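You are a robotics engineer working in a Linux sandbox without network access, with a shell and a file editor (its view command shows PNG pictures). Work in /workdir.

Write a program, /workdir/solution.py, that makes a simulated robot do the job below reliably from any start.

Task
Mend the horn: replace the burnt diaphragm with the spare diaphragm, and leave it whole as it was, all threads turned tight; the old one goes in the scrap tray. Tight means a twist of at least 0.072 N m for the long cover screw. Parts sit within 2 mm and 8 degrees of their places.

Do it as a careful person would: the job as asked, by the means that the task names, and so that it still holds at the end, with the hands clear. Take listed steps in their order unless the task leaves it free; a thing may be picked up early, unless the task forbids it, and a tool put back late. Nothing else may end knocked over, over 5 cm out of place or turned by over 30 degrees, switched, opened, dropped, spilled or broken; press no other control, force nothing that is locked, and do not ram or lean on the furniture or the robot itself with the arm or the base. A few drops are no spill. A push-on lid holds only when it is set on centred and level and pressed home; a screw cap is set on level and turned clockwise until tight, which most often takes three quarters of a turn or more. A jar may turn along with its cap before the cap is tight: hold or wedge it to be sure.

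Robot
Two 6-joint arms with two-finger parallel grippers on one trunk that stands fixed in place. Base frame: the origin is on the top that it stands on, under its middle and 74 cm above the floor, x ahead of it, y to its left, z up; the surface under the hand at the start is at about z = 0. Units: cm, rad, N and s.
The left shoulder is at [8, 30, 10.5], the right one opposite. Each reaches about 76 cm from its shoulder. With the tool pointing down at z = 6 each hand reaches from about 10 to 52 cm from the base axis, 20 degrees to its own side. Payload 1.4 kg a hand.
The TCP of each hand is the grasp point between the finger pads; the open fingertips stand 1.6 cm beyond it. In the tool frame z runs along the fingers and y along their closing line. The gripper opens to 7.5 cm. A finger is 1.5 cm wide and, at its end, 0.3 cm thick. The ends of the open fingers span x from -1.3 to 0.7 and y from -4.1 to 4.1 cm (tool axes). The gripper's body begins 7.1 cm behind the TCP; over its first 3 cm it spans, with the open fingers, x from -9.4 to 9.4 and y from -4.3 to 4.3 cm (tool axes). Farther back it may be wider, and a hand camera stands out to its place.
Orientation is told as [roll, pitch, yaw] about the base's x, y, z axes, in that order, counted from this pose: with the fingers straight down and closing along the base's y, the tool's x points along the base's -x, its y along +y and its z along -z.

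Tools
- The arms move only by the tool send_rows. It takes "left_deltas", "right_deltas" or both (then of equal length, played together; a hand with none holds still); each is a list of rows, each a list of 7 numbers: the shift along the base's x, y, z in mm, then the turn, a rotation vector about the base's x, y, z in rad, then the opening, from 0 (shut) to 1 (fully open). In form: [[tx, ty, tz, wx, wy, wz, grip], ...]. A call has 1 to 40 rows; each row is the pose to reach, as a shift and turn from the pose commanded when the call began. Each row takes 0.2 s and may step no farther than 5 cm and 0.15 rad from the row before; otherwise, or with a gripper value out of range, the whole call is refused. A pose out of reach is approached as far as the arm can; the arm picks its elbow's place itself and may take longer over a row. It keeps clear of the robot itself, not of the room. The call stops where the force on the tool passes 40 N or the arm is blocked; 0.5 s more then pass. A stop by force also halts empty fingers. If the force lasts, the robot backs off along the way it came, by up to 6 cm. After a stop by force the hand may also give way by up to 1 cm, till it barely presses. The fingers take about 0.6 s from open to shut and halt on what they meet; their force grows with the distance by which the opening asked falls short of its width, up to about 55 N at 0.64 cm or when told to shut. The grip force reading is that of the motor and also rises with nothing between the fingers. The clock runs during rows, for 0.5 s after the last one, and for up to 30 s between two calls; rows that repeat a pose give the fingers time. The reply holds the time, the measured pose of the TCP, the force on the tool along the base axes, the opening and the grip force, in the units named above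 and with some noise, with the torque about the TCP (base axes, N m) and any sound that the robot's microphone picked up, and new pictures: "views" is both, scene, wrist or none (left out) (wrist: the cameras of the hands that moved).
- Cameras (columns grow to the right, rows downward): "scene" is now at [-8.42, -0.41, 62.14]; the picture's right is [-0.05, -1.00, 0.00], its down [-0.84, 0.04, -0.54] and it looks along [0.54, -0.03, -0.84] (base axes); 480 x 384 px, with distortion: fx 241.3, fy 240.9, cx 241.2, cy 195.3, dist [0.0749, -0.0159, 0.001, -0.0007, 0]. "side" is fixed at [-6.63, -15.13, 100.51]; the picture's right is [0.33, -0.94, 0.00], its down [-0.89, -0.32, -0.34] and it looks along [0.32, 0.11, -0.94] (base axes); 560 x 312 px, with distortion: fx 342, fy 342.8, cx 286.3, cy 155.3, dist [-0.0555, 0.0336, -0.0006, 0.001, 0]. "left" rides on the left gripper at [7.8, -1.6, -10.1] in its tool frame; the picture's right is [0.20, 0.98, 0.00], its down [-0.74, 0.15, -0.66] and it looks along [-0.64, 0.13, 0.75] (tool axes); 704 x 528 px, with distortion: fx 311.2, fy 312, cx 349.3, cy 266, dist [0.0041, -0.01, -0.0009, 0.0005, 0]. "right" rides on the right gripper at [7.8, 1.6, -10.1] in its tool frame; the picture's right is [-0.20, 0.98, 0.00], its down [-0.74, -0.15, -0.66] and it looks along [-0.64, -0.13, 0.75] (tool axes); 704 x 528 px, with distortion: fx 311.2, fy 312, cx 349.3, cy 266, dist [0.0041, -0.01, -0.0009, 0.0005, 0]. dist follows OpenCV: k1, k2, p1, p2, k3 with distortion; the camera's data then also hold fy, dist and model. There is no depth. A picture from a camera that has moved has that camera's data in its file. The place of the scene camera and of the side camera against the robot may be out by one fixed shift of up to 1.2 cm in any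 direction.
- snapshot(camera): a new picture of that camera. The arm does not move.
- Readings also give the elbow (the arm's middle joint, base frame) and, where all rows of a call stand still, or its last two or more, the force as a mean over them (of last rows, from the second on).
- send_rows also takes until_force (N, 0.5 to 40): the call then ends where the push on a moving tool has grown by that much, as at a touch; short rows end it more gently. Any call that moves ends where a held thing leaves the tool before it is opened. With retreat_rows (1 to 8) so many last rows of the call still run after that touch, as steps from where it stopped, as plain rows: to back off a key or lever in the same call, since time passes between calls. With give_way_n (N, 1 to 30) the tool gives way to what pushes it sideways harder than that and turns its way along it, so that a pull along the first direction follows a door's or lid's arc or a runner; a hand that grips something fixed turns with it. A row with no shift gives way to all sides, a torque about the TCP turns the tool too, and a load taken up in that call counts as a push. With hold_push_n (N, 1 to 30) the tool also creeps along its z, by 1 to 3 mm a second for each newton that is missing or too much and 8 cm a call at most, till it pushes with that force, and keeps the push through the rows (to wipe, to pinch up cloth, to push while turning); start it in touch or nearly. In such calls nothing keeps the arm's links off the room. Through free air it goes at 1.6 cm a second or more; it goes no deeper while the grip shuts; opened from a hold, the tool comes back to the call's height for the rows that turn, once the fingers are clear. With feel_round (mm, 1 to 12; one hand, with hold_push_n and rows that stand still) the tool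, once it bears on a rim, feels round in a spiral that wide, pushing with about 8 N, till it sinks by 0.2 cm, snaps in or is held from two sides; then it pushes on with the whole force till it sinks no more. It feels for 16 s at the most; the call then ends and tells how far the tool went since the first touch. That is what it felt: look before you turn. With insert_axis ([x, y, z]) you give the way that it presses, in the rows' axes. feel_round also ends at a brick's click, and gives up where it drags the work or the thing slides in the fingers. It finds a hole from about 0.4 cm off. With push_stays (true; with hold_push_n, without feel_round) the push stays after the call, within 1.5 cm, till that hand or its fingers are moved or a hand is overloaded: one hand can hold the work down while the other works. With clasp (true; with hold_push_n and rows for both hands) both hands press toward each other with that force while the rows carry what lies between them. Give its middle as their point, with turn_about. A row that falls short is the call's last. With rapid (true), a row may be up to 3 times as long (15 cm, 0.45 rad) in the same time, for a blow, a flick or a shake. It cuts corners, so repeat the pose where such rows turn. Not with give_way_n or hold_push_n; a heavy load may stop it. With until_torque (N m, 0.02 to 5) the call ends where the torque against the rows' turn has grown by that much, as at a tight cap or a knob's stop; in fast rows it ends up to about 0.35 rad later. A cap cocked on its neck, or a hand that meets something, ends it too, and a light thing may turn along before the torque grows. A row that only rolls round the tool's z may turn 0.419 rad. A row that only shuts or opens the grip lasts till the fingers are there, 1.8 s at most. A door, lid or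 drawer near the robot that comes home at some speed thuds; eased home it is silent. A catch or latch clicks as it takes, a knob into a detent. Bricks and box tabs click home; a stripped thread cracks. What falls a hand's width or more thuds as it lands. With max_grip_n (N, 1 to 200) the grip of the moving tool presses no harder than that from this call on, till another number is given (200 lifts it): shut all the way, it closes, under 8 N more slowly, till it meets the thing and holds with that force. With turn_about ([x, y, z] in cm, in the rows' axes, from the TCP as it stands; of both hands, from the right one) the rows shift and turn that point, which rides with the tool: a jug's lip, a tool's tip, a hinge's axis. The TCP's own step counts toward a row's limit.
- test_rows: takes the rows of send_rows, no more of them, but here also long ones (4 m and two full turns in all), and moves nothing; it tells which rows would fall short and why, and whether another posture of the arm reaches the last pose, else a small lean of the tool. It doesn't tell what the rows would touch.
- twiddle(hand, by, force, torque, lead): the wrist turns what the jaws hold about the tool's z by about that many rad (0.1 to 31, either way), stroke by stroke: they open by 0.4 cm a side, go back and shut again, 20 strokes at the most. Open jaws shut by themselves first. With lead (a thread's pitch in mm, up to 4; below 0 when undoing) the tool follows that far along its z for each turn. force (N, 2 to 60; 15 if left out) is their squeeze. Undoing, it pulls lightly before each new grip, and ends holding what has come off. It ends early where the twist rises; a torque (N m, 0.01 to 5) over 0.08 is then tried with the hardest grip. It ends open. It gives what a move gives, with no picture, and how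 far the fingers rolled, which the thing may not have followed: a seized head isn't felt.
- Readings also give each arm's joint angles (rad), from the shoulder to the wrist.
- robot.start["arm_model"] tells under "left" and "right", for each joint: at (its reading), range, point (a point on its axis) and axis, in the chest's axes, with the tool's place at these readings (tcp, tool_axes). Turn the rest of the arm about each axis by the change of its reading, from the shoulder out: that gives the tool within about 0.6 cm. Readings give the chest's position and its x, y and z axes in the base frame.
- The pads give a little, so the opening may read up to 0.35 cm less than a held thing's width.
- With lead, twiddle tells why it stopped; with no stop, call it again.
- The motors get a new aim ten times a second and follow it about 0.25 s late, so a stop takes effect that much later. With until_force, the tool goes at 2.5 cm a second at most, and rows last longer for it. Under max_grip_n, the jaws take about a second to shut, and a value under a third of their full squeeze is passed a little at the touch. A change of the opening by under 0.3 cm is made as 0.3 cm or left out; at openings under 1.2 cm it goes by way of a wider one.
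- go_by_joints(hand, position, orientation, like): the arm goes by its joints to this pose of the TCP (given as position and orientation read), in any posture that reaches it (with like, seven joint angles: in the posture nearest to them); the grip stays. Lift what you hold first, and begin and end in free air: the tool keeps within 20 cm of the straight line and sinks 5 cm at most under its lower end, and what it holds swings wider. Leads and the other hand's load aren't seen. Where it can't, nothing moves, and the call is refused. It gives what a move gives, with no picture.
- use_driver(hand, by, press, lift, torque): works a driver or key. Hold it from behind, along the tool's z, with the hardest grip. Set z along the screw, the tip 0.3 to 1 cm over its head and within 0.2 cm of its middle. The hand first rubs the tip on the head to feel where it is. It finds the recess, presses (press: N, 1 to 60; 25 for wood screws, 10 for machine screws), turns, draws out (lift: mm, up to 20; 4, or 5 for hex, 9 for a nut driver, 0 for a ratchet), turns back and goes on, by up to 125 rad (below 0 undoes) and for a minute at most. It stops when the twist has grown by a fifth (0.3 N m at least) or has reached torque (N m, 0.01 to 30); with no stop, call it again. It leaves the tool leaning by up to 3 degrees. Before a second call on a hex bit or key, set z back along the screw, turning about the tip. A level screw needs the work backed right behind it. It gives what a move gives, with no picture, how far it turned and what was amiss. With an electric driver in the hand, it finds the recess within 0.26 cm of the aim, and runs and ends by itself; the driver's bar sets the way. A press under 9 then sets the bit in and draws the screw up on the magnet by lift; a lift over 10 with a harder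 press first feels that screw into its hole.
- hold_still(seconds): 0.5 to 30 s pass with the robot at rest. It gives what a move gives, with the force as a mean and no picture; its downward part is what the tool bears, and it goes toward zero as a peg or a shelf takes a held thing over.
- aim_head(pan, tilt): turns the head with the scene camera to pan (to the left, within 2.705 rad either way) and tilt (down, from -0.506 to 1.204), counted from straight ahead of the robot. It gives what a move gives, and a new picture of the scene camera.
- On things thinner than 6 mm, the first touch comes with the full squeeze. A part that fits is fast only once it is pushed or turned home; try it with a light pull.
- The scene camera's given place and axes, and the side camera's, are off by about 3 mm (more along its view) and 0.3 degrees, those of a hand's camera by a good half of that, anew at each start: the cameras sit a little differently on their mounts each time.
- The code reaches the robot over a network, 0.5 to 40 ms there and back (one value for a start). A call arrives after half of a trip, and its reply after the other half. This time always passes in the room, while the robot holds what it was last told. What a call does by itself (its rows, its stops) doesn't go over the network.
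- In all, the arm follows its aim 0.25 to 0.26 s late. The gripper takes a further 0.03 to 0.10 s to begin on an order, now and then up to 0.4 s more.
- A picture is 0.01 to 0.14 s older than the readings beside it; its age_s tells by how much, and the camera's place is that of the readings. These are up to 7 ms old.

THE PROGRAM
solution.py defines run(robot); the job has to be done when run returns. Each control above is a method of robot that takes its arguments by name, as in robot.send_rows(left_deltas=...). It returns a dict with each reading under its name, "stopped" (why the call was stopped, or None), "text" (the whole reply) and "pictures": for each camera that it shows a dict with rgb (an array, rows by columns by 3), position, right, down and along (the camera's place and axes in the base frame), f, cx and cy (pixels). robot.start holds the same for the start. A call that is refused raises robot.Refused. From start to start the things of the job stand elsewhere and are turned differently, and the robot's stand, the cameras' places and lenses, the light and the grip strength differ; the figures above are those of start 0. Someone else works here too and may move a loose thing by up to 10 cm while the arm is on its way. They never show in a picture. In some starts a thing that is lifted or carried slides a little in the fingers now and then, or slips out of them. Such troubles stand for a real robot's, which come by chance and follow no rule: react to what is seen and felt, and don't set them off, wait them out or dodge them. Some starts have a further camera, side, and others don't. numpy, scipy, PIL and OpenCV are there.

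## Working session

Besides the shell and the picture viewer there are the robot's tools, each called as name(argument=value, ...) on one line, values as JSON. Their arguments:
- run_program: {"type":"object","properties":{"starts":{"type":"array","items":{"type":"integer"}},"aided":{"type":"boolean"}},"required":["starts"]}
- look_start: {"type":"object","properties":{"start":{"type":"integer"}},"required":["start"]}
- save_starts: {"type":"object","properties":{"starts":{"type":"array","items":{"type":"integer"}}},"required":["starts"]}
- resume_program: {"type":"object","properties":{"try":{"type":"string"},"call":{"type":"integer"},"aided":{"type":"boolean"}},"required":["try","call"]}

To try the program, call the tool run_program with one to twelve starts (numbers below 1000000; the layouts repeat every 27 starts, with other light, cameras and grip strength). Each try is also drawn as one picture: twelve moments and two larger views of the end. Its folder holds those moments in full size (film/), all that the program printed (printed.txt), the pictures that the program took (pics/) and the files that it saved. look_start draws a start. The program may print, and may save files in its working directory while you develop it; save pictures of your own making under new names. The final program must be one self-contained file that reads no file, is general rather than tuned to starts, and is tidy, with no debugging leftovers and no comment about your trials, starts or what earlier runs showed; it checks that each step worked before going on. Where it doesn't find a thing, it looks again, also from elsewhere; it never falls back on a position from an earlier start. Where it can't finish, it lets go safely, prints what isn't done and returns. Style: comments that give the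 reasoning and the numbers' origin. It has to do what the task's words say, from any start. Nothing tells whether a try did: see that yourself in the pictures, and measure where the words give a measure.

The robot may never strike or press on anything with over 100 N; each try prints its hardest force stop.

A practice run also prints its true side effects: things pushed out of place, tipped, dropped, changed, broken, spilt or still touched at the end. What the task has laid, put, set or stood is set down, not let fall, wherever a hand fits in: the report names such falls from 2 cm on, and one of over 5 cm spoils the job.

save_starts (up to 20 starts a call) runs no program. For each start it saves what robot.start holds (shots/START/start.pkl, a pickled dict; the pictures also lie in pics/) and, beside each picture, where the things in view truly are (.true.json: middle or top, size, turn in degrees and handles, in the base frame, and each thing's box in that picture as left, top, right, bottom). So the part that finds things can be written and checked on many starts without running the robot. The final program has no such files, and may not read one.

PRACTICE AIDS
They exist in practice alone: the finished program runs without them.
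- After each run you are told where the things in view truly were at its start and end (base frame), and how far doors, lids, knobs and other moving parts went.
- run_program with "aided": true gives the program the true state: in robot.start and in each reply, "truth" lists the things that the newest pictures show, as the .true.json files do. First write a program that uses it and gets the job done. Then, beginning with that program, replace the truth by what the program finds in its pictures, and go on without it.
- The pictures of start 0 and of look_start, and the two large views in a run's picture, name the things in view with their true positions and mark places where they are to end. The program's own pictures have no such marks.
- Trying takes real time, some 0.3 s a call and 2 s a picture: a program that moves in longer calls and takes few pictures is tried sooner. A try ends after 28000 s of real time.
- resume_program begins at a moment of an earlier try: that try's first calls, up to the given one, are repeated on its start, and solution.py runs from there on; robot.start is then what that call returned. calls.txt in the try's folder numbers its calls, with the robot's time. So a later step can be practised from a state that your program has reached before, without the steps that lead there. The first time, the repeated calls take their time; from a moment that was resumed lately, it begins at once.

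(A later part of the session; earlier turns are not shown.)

```bash
cd /workdir && ls -la . src dev && wc -l src/* && cat src/a_head.py src/b_vision.py
```

```text
.:
total 44
drwxr-xr-x 10 agent agent 4096 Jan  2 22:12 .
drwxr-xr-x 22 root  root  4096 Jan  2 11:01 ..
drwxr-xr-x  3 agent agent 4096 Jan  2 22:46 dev
drwxr-xr-x  2 agent agent 4096 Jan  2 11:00 pics
drwxr-xr-x 22 agent agent 4096 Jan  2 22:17 runs
drwxr-xr-x 42 agent agent 4096 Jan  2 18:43 shots
-rw-r--r--  1 agent agent 3389 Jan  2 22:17 solution.py
drwxr-xr-x  2 agent agent 4096 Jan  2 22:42 src
drwxr-xr-x  2 agent agent 4096 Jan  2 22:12 src_old
drwxr-xr-x  3 agent agent 4096 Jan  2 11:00 start0
drwxr-xr-x  2 agent agent 4096 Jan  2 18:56 v

dev:
total 180
drwxr-xr-x  3 agent agent  4096 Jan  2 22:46 .
drwxr-xr-x 10 agent agent  4096 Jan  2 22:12 ..
drwxr-xr-x  2 agent agent  4096 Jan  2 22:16 __pycache__
-rw-r--r--  1 agent agent  1788 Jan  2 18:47 base.py
-rw-r--r--  1 agent agent   214 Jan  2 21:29 build.py
-rw-r--r--  1 agent agent 13435 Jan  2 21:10 cal0.pkl
-rw-r--r--  1 agent agent   601 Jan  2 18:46 cam.py
-rw-r--r--  1 agent agent  2461 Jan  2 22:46 dry.py
-rw-r--r--  1 agent agent  2954 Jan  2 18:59 ex.py
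-rw-r--r--  1 agent agent  3975 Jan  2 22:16 exj.py
-rw-r--r--  1 agent agent  2835 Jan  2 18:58 fing.py
-rw-r--r--  1 agent agent   915 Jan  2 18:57 finger0.pkl
-rw-r--r--  1 agent agent 10525 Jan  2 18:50 fit.py
-rw-r--r--  1 agent agent  1503 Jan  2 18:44 kin.py
-rw-r--r--  1 agent agent  4091 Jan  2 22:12 lib.py
-rw-r--r--  1 agent agent   798 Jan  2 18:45 mont.py
-rw-r--r--  1 agent agent  2682 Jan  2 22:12 steps.py
-rw-r--r--  1 agent agent  3227 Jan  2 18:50 t1.py
-rw-r--r--  1 agent agent  1093 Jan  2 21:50 t10.py
-rw-r--r--  1 agent agent  1499 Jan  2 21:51 t11.py
-rw-r--r--  1 agent agent  1571 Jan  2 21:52 t12.py
-rw-r--r--  1 agent agent   432 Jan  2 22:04 t13.py
-rw-r--r--  1 agent agent  1535 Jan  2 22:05 t14.py
-rw-r--r--  1 agent agent   489 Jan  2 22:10 t15.py
-rw-r--r--  1 agent agent  1303 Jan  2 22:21 t16.py
-rw-r--r--  1 agent agent   935 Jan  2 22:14 t17.py
-rw-r--r--  1 agent agent   505 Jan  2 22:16 t18.py
-rw-r--r--  1 agent agent   481 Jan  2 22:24 t19.py
-rw-r--r--  1 agent agent  2916 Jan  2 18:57 t2.py
-rw-r--r--  1 agent agent  1753 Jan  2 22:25 t20.py
-rw-r--r--  1 agent agent   384 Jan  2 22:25 t21.py
-rw-r--r--  1 agent agent  1383 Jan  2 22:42 t22.py
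-rw-r--r--  1 agent agent   527 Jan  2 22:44 t23.py
-rw-r--r--  1 agent agent   753 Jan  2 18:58 t3.py
-rw-r--r--  1 agent agent   976 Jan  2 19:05 t4.py
-rw-r--r--  1 agent agent   382 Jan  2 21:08 t5.py
-rw-r--r--  1 agent agent  1106 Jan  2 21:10 t6.py
-rw-r--r--  1 agent agent  2110 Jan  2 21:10 t7.py
-rw-r--r--  1 agent agent  1324 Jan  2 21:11 t8.py
-rw-r--r--  1 agent agent  2052 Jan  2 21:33 t9.py

src:
total 108
drwxr-xr-x  2 agent agent  4096 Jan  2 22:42 .
drwxr-xr-x 10 agent agent  4096 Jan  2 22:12 ..
-rw-r--r--  1 agent agent  1676 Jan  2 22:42 a_head.py
-rw-r--r--  1 agent agent 25053 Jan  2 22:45 b_vision.py
-rw-r--r--  1 agent agent 17632 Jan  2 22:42 c_arm.py
-rw-r--r--  1 agent agent  3891 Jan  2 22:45 d_models.py
-rw-r--r--  1 agent agent 11934 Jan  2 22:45 e_bench.py
-rw-r--r--  1 agent agent 12113 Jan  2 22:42 f_parts.py
-rw-r--r--  1 agent agent 12581 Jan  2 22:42 g_job.py
-rw-r--r--  1 agent agent   311 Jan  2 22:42 h_run.py
   73 src/a_head.py
  455 src/b_vision.py
  370 src/c_arm.py
   62 src/d_models.py
  212 src/e_bench.py
  241 src/f_parts.py
  264 src/g_job.py
   11 src/h_run.py
 1688 total
import collections
import itertools

import cv2
import numpy as np
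from scipy.spatial.distance import cdist


# ---------------------------------------------------------------- geometry
# Poses are 4 x 4 matrices; lengths are in cm and angles in rad throughout.

UP = np.array([0., 0., 1.])


def rot(w):
    return cv2.Rodrigues(np.array(w, float))[0]


def rotvec(R):
    sine = np.array([R[2, 1] - R[1, 2], R[0, 2] - R[2, 0], R[1, 0] - R[0, 1]]) / 2
    size = np.linalg.norm(sine)
    angle = np.arctan2(size, (np.trace(R) - 1) / 2)
    return sine * angle / max(size, 1e-12) if angle < 3 else cv2.Rodrigues(np.array(R))[0].ravel()


def frame(R=np.eye(3), p=(0, 0, 0)):
    T = np.eye(4)
    T[:3, :3], T[:3, 3] = R, p
    return T


def shift(x=0., y=0., z=0.):
    return frame(p=(x, y, z))


def upright(p, yaw=0.):
    return frame(rot(yaw * UP), p)


def inv(T):
    return frame(T[:3, :3].T, -T[:3, :3].T @ T[:3, 3])


def apply(T, points):
    return np.asarray(points, float) @ T[:3, :3].T + T[:3, 3]


def nudge(T, d):
    """T shifted by d[:3] and turned by d[3:], both in its own axes."""
    return T @ frame(rot(d[3:]), d[:3])


def gap(A, B):
    """The nudge that takes A to B."""
    D = inv(A) @ B
    return np.r_[D[:3, 3], rotvec(D[:3, :3])]


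def blend(A, B, share):
    return nudge(A, share * gap(A, B))


def yaw_of(T):
    return np.arctan2(T[1, 0], T[0, 0])


def wrap(angle):
    return (angle + np.pi) % (2 * np.pi) - np.pi


def hand_pose(p, heading, tilt):
    """TCP at p, closing line level, fingers leaning by tilt from straight down toward heading."""
    return frame(rot(heading * UP) @ rot([0, -tilt, 0]) @ np.diag([-1., 1., -1.]), p)


# ---------------------------------------------------------------- pictures

class View:
    """One picture with its lens. Colours are kept as (brightness, blueness, redness)."""

    def __init__(self, picture):
        self.focal = np.array([picture['f'], picture.get('fy', picture['f'])])
        self.centre = np.array([picture['cx'], picture['cy']])
        self.dist = np.array(picture.get('dist', np.zeros(5)), float)
        u, _, vt = np.linalg.svd(np.array([picture[k] for k in ('right', 'down', 'along')], float).T)
        self.pose = frame(u @ vt, picture['position'])
        # Most of the brighter pixels are table; scaling them to its colour evens out light and cast.
        pixels = picture['rgb'][::4, ::4].reshape(-1, 3)
        bright = pixels[np.argsort(pixels.sum(1))[len(pixels) * 6 // 10:len(pixels) * 9 // 10]]
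        self.rgb = (picture['rgb'] * ([170, 163, 135] / np.median(bright, axis=0))).astype(np.float32)
        r, g, b = np.moveaxis(self.rgb, 2, 0)
        self.colour = cv2.GaussianBlur(np.dstack([.3 * r + .5 * g + .2 * b, b - (r + g) / 2, r - g]), (0, 0), .7)
        self.light = cv2.blur(self.colour[..., 0], (9, 9))
        self.hidden = np.zeros(r.shape, bool)

    def pixel(self, points):
        """Pixels of points in the camera's axes (OpenCV's lens model)."""
        a, b = np.moveaxis(points[..., :2] / np.maximum(points[..., 2:], .1), -1, 0)
        k1, k2, p1, p2, k3 = self.dist
        r2 = np.minimum(a * a + b * b, 3.)
        k = 1 + r2 * (k1 + r2 * (k2 + r2 * k3))
        return np.stack([a * k + 2 * p1 * a * b + p2 * (r2 + 2 * a * a),
                         b * k + p1 * (r2 + 2 * b * b) + 2 * p2 * a * b], -1) * self.focal + self.centre

    def ray(self, pixels):
        pixels = np.asarray(pixels, float)
        ray = np.concatenate([(pixels - self.centre) / self.focal, np.ones_like(pixels[..., :1])], -1)
        for _ in range(6):
            ray[..., :2] += (pixels - self.pixel(ray)) / self.focal
        return ray

    def shows(self, pixels, border=4):
        rows, columns = self.hidden.shape
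        u, v = np.round(pixels).astype(int).T
        inside = (u >= border) & (v >= border) & (u < columns - border) & (v < rows - border)
        return inside & ~self.hidden[v.clip(0, rows - 1), u.clip(0, columns - 1)]

    def sample(self, pixels):
        pixels = pixels.astype(np.float32)
        return cv2.remap(self.colour, pixels[..., 0], pixels[..., 1], cv2.INTER_LINEAR,
                         borderMode=cv2.BORDER_REPLICATE)


# Mean and spread of each material's (brightness, blueness, redness), read off the pictures.
MATERIALS = {
    'table': ((150, -30, 6), (40, 11, 4)), 'black': ((30, -2, 0), (12, 5, 4)),
    'steel': ((115, -15, 3), (40, 22, 6)), 'chrome': ((120, -8, 0), (60, 12, 6)),
    'bright': ((145, -20, 3), (35, 12, 6)), 'gold': ((95, -45, 10), (50, 20, 10)),
    'blue': ((62, 46, -20), (22, 14, 9)), 'red': ((85, -50, 100), (30, 20, 25)),
    'wood': ((115, -56, 28), (30, 12, 6)), 'yellow': ((130, -125, 40), (30, 25, 15)),
    'green': ((65, -15, -46), (22, 12, 14)), 'pink': ((155, -26, 50), (35, 12, 12))}
MEAN, SPREAD = np.array(list(MATERIALS.values()), float).transpose(1, 0, 2)
BLACK, SHINY = (list(MATERIALS).index(name) for name in ('black', 'bright'))
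COLOURED = [BLACK, *range(list(MATERIALS).index('blue'), len(MATERIALS))]


def labels(view):
    """The material that each pixel looks most like. Shade changes the brightness but hardly the hue."""
    hue, hues = (colour[..., 1:] / (colour[..., :1] + 15) * [1, 1.5] for colour in (view.colour, MEAN))
    label = ((hue[:, :, None] - hues) ** 2).sum(3).argmin(2)
    plain = label < COLOURED[1]
    label[plain] = np.where(view.colour[plain, 0] < 100, BLACK, 0)
    return label


def line_points(a, b, step):
    """Points along a line, each with the line's direction: rows of six."""
    length = np.linalg.norm(b - a)
    shares = np.linspace(0, 1, int(length / step) + 3)[1:-1, None]
    return np.c_[a + shares * (b - a), 0 * shares + (b - a) / length]


def grazing(eye, centre, radius):
    """The two directions from a circle's centre to where lines from eye touch it."""
    away = eye - centre
    swing = np.arccos(min(1, radius / np.linalg.norm(away)))
    return [np.array([np.cos(a), np.sin(a)]) for a in np.arctan2(away[1], away[0]) + np.array([swing, -swing])]


def slab(eye, rays, low, high):
    a, b = (low - eye) / rays, (high - eye) / rays
    return np.minimum(a, b), np.maximum(a, b)


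class Box:
    """A box between x, y and z limits whose edges are rounded by fillet.

    Outline points lie step apart and keep trim away from the corners; with step 0 it only hides things.
    """

    def __init__(self, material, x, y, z, fillet=0., trim=0., step=.3):
        self.material = list(MATERIALS).index(material)
        limits = np.array([(-e, e) if np.isscalar(e) else e for e in (x, y, z)], float)
        self.middle, self.core = limits.mean(1), np.ptp(limits, axis=1) / 2 - fillet
        self.fillet, self.trim, self.step = fillet, trim, step
        self.faces = np.eye(3)
        if fillet:
            slants = [[np.cos(a), np.sin(a), 0] for a in np.pi / 8 * np.array([1, 2, 3, 5, 6, 7])]
            self.faces = np.vstack([self.faces] + [np.roll(slants, k, axis=1) for k in range(3)])

    def hit(self, eye, rays):
        """How far along each ray it is met; inf where it is missed."""
        half = abs(self.faces) @ self.core + self.fillet
        enter, leave = slab(self.faces @ (eye - self.middle), rays @ self.faces.T, -half, half)
        enter, leave = enter.max(1), leave.min(1)
        return np.where((enter < leave) & (enter > 0), enter, np.inf)

    def outline(self, eye):
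        parts = [np.zeros((0, 6))]
        for k, signs in itertools.product(range(3 if self.step else 0), itertools.product((1, -1), repeat=2)):
            others = [(k + 1) % 3, (k + 2) % 3]
            corner = self.core[others] * signs
            outs = grazing((eye - self.middle)[others], corner, self.fillet) if self.fillet else [np.zeros(2)]
            for out in outs:
                if (out * signs >= 0).all() and self.core[k] > self.trim:
                    a, b = [np.roll([end * (self.core[k] - self.trim), *(corner + self.fillet * out)], k)
                            for end in (-1, 1)]
                    parts.append(line_points(self.middle + a, self.middle + b, self.step))
        return np.vstack(parts)

    def distance(self, points):
        beyond = abs(points - self.middle) - self.core
        return np.linalg.norm(np.maximum(beyond, 0), axis=1) + np.minimum(beyond.max(1), 0) - self.fillet

    def corners(self):
        return self.middle + (self.core + self.fillet) * list(itertools.product((1, -1), repeat=3))


class Drum:
    """An upright cylinder, or with a bore a tube.

    edges names those that show as sharp lines: top, bottom, sides, inner top (i), inner bottom (j).
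    """

    def __init__(self, material, radius, z, at=(0, 0), bore=0., edges='tbs', step=.3):
        self.material = list(MATERIALS).index(material)
        self.radius, self.z, self.at = radius, z, np.array(at, float)
        self.bore, self.edges, self.step = bore, edges, step

    def hit(self, eye, rays):
        def within(radius):
            o, d = eye[:2] - self.at, rays[:, :2]
            a, b = (d * d).sum(1), d @ o
            root = b * b - a * (o @ o - radius ** 2)
            half = np.sqrt(np.maximum(root, 0))
            return np.where(root > 0, (-b - half) / a, np.inf), np.where(root > 0, (half - b) / a, -np.inf)

        (a, b), (c, d) = slab(eye[2], rays[:, 2], *self.z), within(self.radius)
        enter, leave = np.maximum(a, c), np.minimum(b, d)
        if self.bore:
            a, b = within(self.bore)
            enter = np.where((enter > a) & (enter < b), b, enter)
        return np.where((enter < leave) & (enter > 0), enter, np.inf)

    def outline(self, eye):
        parts, (low, high) = [np.zeros((0, 6))], self.z
        for name, radius, z in (('t', self.radius, high), ('b', self.radius, low),
                                ('i', self.bore, high), ('j', self.bore, low)):
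            if name in self.edges:
                a = np.linspace(0, 2 * np.pi, max(16, int(2 * np.pi * radius / self.step)), endpoint=False)
                c, s = np.cos(a), np.sin(a)
                parts.append(np.c_[self.at + radius * np.c_[c, s], 0 * a + z, -s, c, 0 * a])
        for out in grazing(eye[:2], self.at, self.radius) if 's' in self.edges else []:
            foot = self.at + self.radius * out
            parts.append(line_points(np.r_[foot, low], np.r_[foot, high], self.step))
        return np.vstack(parts)

    def distance(self, points):
        beyond = np.c_[np.linalg.norm(points[:, :2] - self.at, axis=1) - self.radius,
                       np.maximum(self.z[0] - points[:, 2], points[:, 2] - self.z[1])]
        return np.linalg.norm(np.maximum(beyond, 0), axis=1) + np.minimum(beyond.max(1), 0)

    def corners(self):
        angles = np.linspace(0, 2 * np.pi, 8 if self.radius > 1 else 3, endpoint=False)
        return np.array([[*self.at + self.radius * np.array([np.cos(a), np.sin(a)]), z] for a in angles for z in self.z])


class Rod(Drum):
    """A thin shiny drum. It mirrors the room, so it is found by its width and not by its colour."""

    def __init__(self, radius, z):
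        super().__init__('chrome', radius, z, edges='')


def cast(scene, rays):
    """Depth and material of the first solid on each ray; scene lists (solids, their pose in the camera)."""
    depth, material = np.full(len(rays), np.inf), np.zeros(len(rays), int)
    for solids, T in scene:
        eye, turned = inv(T)[:3, 3], rays @ T[:3, :3] + 1e-9
        for solid in solids:
            reach = solid.hit(eye, turned)
            material[reach < depth] = solid.material
            depth = np.minimum(depth, reach)
    return depth, material


< truncated lines 356-359 >
... view, solids, T, others=()):
        rows = np.vstack([s.outline(inv(T)[:3, 3]) for s in solids])
        seen = apply(T, rows[:, :3])
        rows = rows[(seen[:, 2] > 2) & view.shows(view.pixel(seen))]
        seen = apply(T, rows[:, :3])
        pixels = view.pixel(seen)
        along = view.pixel(apply(T, rows[:, :3] + .01 * rows[:, 3:])) - pixels
        normals = np.c_[-along[:, 1], along[:, 0]] / (np.linalg.norm(along, axis=1, keepdims=True) + 1e-9)
        # Rays 0.4 and 2 px to either side tell whether the edge is hidden, and what lies beside it.
        rays, across = seen / seen[:, 2:], np.c_[normals / view.focal, np.zeros(len(rows))]
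        depth, material = cast([(solids, T), *others], np.vstack([rays + k * across for k in (.4, -.4, 2, -2)]))
        depth, material = depth.reshape(4, -1)[:2], material.reshape(4, -1)
        keep = (depth.max(0) > seen[:, 2] - .15) & (depth.min(0) > seen[:, 2] - .6)
        keep &= (material[0] == material[2]) & (material[1] == material[3])
        shiny = keep & (material[:2] == SHINY).any(0)
        step = MEAN[material[0]] - MEAN[material[1]]
        weights = step / (SPREAD[material[0]] ** 2 + SPREAD[material[1]] ** 2)
        contrast = (weights * step).sum(1)
        keep = keep & (contrast > 2) | shiny
        self.points, self.pixels, self.normals = rows[keep, :3], pixels[keep], normals[keep]
        # The expected step scores 1; in shade, where all steps are smaller, they count for more.
        expected = (MEAN[material[0], 0] + MEAN[material[1], 0])[keep] / 2
        light = view.light[tuple(np.round(self.pixels).astype(int).T[::-1])]
        self.weights = weights[keep] * (np.clip((expected + 25) / (light + 25), .8, 1.7) / (contrast[keep] + 1e-9))[:, None]
        # Bright metal may be lighter or darker than what is beside it: a step either way will do.
        self.shiny = shiny[keep]
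        self.weights[self.shiny] = np.outer(5 / (light[self.shiny] + 25), [1, 0, 0])


def match(view, pixels, normals, weights, reach, either=False):
    """For each point the nearby picture edge along its normal, and how much it is trusted (0 to 1)."""
    offsets = np.arange(-reach, reach + .01, .5)
    across, along = normals[:, None], np.c_[normals[:, 1], -normals[:, 0]][:, None]
    at = pixels[:, None] + offsets[:, None] * across
    step = sum(view.sample(at + k * along + 1.2 * across) - view.sample(at + k * along - 1.2 * across)
               for k in (-1.5, 0, 1.5)) / 3
    strength = (step * weights[:, None]).sum(2)
    strength = np.where(np.reshape(either, (-1, 1)), abs(strength), strength)
    before, here, after = strength[:, :-2], strength[:, 1:-1], strength[:, 2:]
    score = np.where((here >= before) & (here > after),
                     np.minimum(here, .6) * (1 - .5 * (offsets[1:-1] / reach) ** 2), -1)
    best = np.arange(len(pixels)), score.argmax(1)
    bend = np.minimum(before[best] - 2 * here[best] + after[best], -1e-6)
    offset = offsets[1:-1][best[1]] + .25 * (before[best] - after[best]) / bend
    trust = np.where(score[best] > 0, np.clip((here[best] - .1) / .3, 0, 1), 0)
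    return pixels + np.where(trust > 0, offset, 0)[:, None] * normals, trust


def match_rod(view, rod, T, others, reach):
    """Points on a rod's axis, their normals and places in the picture, and how much these are trusted."""
    points = np.outer(np.arange(*rod.z, .2)[1:], UP)
    seen = apply(T, points)
    pixels = view.pixel(seen)
    along = (pixels[-1] - pixels[0]) / np.linalg.norm(pixels[-1] - pixels[0])
    normal = np.array([-along[1], along[0]])
    half = np.linalg.norm(view.pixel(seen + rod.radius * np.cross(T[:3, 2], seen) /
                                     np.linalg.norm(np.cross(T[:3, 2], seen), axis=1, keepdims=True)) - pixels, axis=1)
    offsets, across = np.arange(-reach, reach + .01, .25), np.arange(-reach - 12, reach + 12, .5)
    at = pixels[:, None] + across[:, None] * normal
    change = sum(view.sample(at + k * along + .5 * normal) - view.sample(at + k * along - .5 * normal)
                 for k in (-2, 0, 2)) / 3
    # The rod is a band in which the colour keeps changing, with calm on both sides; blur widens it by 1.5 px.
    busy = 1 - np.exp(-((change * [1, 1.5, 2]) ** 2).sum(2) / 4 ** 2)
    beyond = abs(across - offsets[:, None]) - half[:, None, None] - 1.5
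    score = (busy[:, None] * -np.sin(np.pi * np.clip(beyond / 4, -1, 1))).sum(2)
    free = view.shows(pixels - 5 * normal) & view.shows(pixels + 5 * normal)
    free &= cast(others, seen / seen[:, 2:])[0] > seen[:, 2]
    score = cv2.blur(score * free[:, None], (1, 11))
    trust = np.clip(score.max(1) / 3, 0, 1) * free
    return points, np.tile(normal, (len(points), 1)), pixels + offsets[score.argmax(1), None] * normal, trust


def best_shift(view, edges, reach):
    """The shift in the picture, of up to reach pixels, at which the whole outline fits best."""
    smooth = cv2.GaussianBlur(view.colour, (0, 0), 1.8)
    slopes = [cv2.Sobel(smooth, -1, dx, 1 - dx) * .6 * ~view.hidden[..., None] for dx in (1, 0)]
    gx, gy = [np.pad(g, ((reach, reach), (reach, reach), (0, 0))) for g in slopes]
    some = slice(None, None, max(1, len(edges.pixels) // 200))
    score = 0
    for (u, v), (nx, ny), w, either in zip(np.round(edges.pixels[some]).astype(int), edges.normals[some],
                                           edges.weights[some], edges.shiny[some]):
        window = np.s_[v:v + 2 * reach + 1:2, u:u + 2 * reach + 1:2]
        step = (gx[window] * nx + gy[window] * ny) @ w
        score = score + np.clip(abs(step) if either else step, -.15, .45)
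    row, column = np.unravel_index(score.argmax(), score.shape)
    return np.array([2. * column - reach, 2. * row - reach])


def pixel_slopes(view, T, points, normals):
    """How far each point moves along its normal in the picture for each of the six nudges of T."""
    seen = apply(T, points)
    base = view.pixel(seen)
    g = np.stack([((view.pixel(seen + 1e-3 * axis) - base) * normals).sum(1) * 1e3 for axis in T[:3, :3].T], 1)
    return base, np.c_[g, np.cross(points, g)]


class Fit:
    """The pose of a model in the camera that puts its outline on the picture's edges.

    guess and doubt (its covariance) are what is known beforehand. share is the part of the outline
    that ends within a pixel of an edge, count the number of such points.
    """
    # Neighbouring points err alike, so each counts as a measurement good to 0.8 px only.
    NOISE = .8

    def __init__(self, view, solids, guess, doubt, others=(), start=None):
        self.pose, self.doubt, self.share, self.count = guess if start is None else start, doubt, 0., 0
        known = np.linalg.inv(doubt)
        edges = Edges(view, solids, self.pose, others)
        if len(edges.points) < 12:
            return
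        _, J = pixel_slopes(view, self.pose, edges.points, edges.normals)
        unsure = 3 * np.sqrt(((J @ doubt) * J).sum(1).max())
        if unsure > 9 and start is None:
            wanted = edges.normals @ best_shift(view, edges, int(min(unsure, 70)))
            self.pose = nudge(guess, np.linalg.solve(J.T @ J / 50 + known, J.T @ wanted / 50))
        for reach in (9, 7, 5, 4, 3, 2.5, 2.5)[0 if unsure > 5 else 2:]:
            edges = Edges(view, solids, self.pose, others)
            if len(edges.points) < 12:
                return
            found = [(edges.points, edges.normals, *match(view, edges.pixels, edges.normals, edges.weights, reach, edges.shiny))]
            found += [match_rod(view, solid, self.pose, others, reach) for solid in solids if isinstance(solid, Rod)]
            points, normals, aims, trust = (np.concatenate(part) for part in zip(*found))
            for _ in range(3):
                pixels, J = pixel_slopes(view, self.pose, points, normals)
                miss = ((aims - pixels) * normals).sum(1)
                weight = trust / (1 + (4 * miss / reach) ** 2) ** 2 / (self.NOISE * reach / 2.5) ** 2
                info = J.T @ (J * weight[:, None]) + known
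                self.pose = nudge(self.pose, np.linalg.solve(
                    info, J.T @ (weight * miss) + known @ gap(self.pose, guess)))
        self.good, self.points = (trust > .3) & (abs(miss) < 1), points
        self.doubt, self.count = np.linalg.inv(info), int(self.good.sum())
        self.share = self.good[:len(edges.points)].mean()


# The two fingers as a hand camera sees them: corners in the right tool's axes, y counted from the
# finger's inner face (measured from the pictures). The left hand is the mirror image.
FINGER_OUTLINES = (
    np.array([[-4.93, -.22, -3.15], [-.7, -.01, 1.66], [.49, -.06, 1.87], [.64, -.28, 1.74],
              [.65, -.75, -1.02], [.57, -2.36, -4.7], [.42, -2.49, -6.74]]),
    np.array([[.58, 2.5, -6.1], [.61, 2.5, -5.22], [.63, .74, -1.02], [.63, .26, 1.78],
              [.39, .02, 2.05], [-1.08, -.04, 1.14], [-6.37, .3, -4.77]]))


def finger_outlines(mirror, width):
    return [(outline + [0, side * width / 2, 0]) * [1, mirror, 1] for side, outline in zip((-1, 1), FINGER_OUTLINES)]


def hide_gripper(view, mount, mirror, width):
    """Mark the part of a hand camera's picture that the gripper itself covers."""
    w = width / 2
    first, second = finger_outlines(mirror, width)
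    slide = np.array([[.5, -2.5 - w, -6.7], [.6, 3.7 - w, -6.2], [-2, 3.7 - w, -6.2], [.6, 3.7 - w, -7.6],
                      [.5, -2.5 - w, -7.2]]) * [1, mirror, 1]
    root = np.array([[.6, 2.5 + w, -6.1], [-6, 3.2 + w, -5.5], [-8, 3.2 + w, -7.2], [-8, w, -7.2],
                     [.6, w, -6.1]]) * [1, mirror, 1]
    body = np.array([[x, y, z] for x, z in ((.7, -7.4), (-8, -7), (2, -12)) for y in (4.4, -4.4)])
    mask = np.zeros(view.hidden.shape, np.uint8)
    for corners in (first, second, slide, body, np.vstack([first[[0, 5, 6]], slide[:1]]),
                    np.vstack([second[[0, 6]], root])):
        pixels = view.pixel(apply(inv(mount), corners)).round().astype(np.int32)
        cv2.fillPoly(mask, [pixels if corners is first or corners is second else cv2.convexHull(pixels)], 1)
    mask[470:, 150:560] = 1
    view.hidden = cv2.dilate(mask, cv2.getStructuringElement(cv2.MORPH_ELLIPSE, (11, 11))) > 0


def fit_mount(view, given, mirror, width):
    """Where the camera really sits in the tool's axes: a millimetre or two from the given place."""
    points, directions = [], []
    for outline in finger_outlines(mirror, width):
        for a, b in zip(outline, outline[1:]):
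            length = np.linalg.norm(b - a)
            for share in np.linspace(0, 1, max(2, int(length / .15)) + 2)[1:-1]:
                if (a + share * (b - a))[0] > -3:
                    points.append(apply(inv(given), a + share * (b - a)))
                    directions.append(given[:3, :3].T @ (b - a) / length)
    points, directions = np.array(points), np.array(directions)
    T, known = np.eye(4), np.diag(np.r_[[.2] * 3, [.004] * 3] ** -2)
    for reach in (10, 8, 6, 4, 3, 2.5, 2.5):
        pixels = view.pixel(apply(T, points))
        along = view.pixel(apply(T, points + .01 * directions)) - pixels
        normals = mirror * np.c_[-along[:, 1], along[:, 0]] / np.linalg.norm(along, axis=1, keepdims=True)
        aims, trust = match(view, pixels, normals, np.tile([1 / 90, 0, 0], (len(points), 1)), reach)
        for _ in range(3):
            pixels, J = pixel_slopes(view, T, points, normals)
            miss = ((aims - pixels) * normals).sum(1)
            weight = trust / (1 + (4 * miss / reach) ** 2) ** 2 / (reach / 2.5) ** 2
            T = nudge(T, np.linalg.solve(J.T @ (J * weight[:, None]) + known,
                                         J.T @ (weight * miss) + known @ gap(T, np.eye(4))))
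    return given @ inv(T)


def patches(view, label, colour, height, areas):
    """The places, at that height, of the patches of that colour and size."""
    mask = (label == list(MATERIALS).index(colour)) & ~view.hidden
    _, _, stats, centres = cv2.connectedComponentsWithStats(mask.astype(np.uint8))
    rays = view.ray(centres[1:]) @ view.pose[:3, :3].T
    depths = (height - view.pose[2, 3]) / np.minimum(rays[:, 2], -1e-3)
    sizes = stats[1:, cv2.CC_STAT_AREA] * depths ** 2 / view.focal.prod()
    return (view.pose[:3, 3] + rays * depths[:, None])[(depths > 0) & (sizes > areas[0]) & (sizes < areas[1])]


def dark_rings(view, gleaming):
    """Poses, the likeliest first, at which the table shows a diaphragm's dark ring and its red tab.

    The picture is redrawn as a map at the height of the ring's top. The ring has to be darker than
    what is round most of it and, if gleaming, than its middle.
    """
    step = .35
    grid = np.moveaxis(np.mgrid[0:62:step, -62:62:step, 1:2][..., 0], 0, -1)
    seen = apply(inv(view.pose), grid)
    pixels = view.pixel(seen)
    shown = view.shows(pixels.reshape(-1, 2)).reshape(grid.shape[:2]) & (seen[..., 2] > 2)
    light, _, red = np.moveaxis(view.sample(pixels), 2, 0)

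    def around(values, radius, count):
        return np.array([np.roll(values, np.round(-radius / step * np.array([np.cos(a), np.sin(a)])).astype(int), (0, 1))
                         for a in np.linspace(0, 2 * np.pi, count, endpoint=False)])

    shade = np.where(shown, np.log(light + 20), np.nan)
    ring = around(shade, 2.3, 12)
    score = np.quantile(np.nan_to_num(around(shade, 3.9, 12) - ring), .4, axis=0)
    if gleaming:
        score = np.minimum(score, np.median(np.nan_to_num(around(shade, .5, 4).max(0) - ring), axis=0))
    score = cv2.blur(score, (3, 3))
    peaks = np.argwhere((score > .15) & (score == cv2.dilate(score, np.ones((15, 15)))))
    redness = np.max([around(shown * red / (light + 20), radius, 36) for radius in (2.7, 3.1, 3.5)], axis=0)
    return [upright(grid[i, j] - UP, np.radians(90 + 10 * redness[:, i, j].argmax()))
            for i, j in sorted(peaks, key=lambda peak: -score[tuple(peak)])]


def agreement(view, label, scene):
    """How much of the solids in scene has their colours in the picture, each colour counting alike."""
    corners = view.pixel(np.vstack([apply(T, solid.corners()) for solids, T in scene for solid in solids]))
    pixels = np.stack(np.meshgrid(*np.linspace(corners.min(0), corners.max(0), 40).T), -1).reshape(-1, 2)
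    pixels = pixels[view.shows(pixels)]
    material = cast(scene, view.ray(pixels))[1]
    found = label[tuple(pixels.round().astype(int).T[::-1])]
    shares = [np.mean(found[material == k] == k) for k in COLOURED if (material == k).sum() > 5]
    return np.mean(shares) if shares else 1.


def hide_spheres(view, spheres):
    """Mark the part of the picture that these spheres (base axes) cover, with 1 cm to spare."""
    mask, seen = np.zeros(view.hidden.shape, np.uint8), apply(inv(view.pose), spheres[:, :3])
    for point, pixel, radius in zip(seen, view.pixel(seen), spheres[:, 3] + 1):
        if point[2] > max(radius, .6 * np.linalg.norm(point[:2])):
            cv2.circle(mask, pixel.round().astype(int), int(view.focal[0] * radius / point[2]), 1, -1)
    view.hidden |= mask > 0
```

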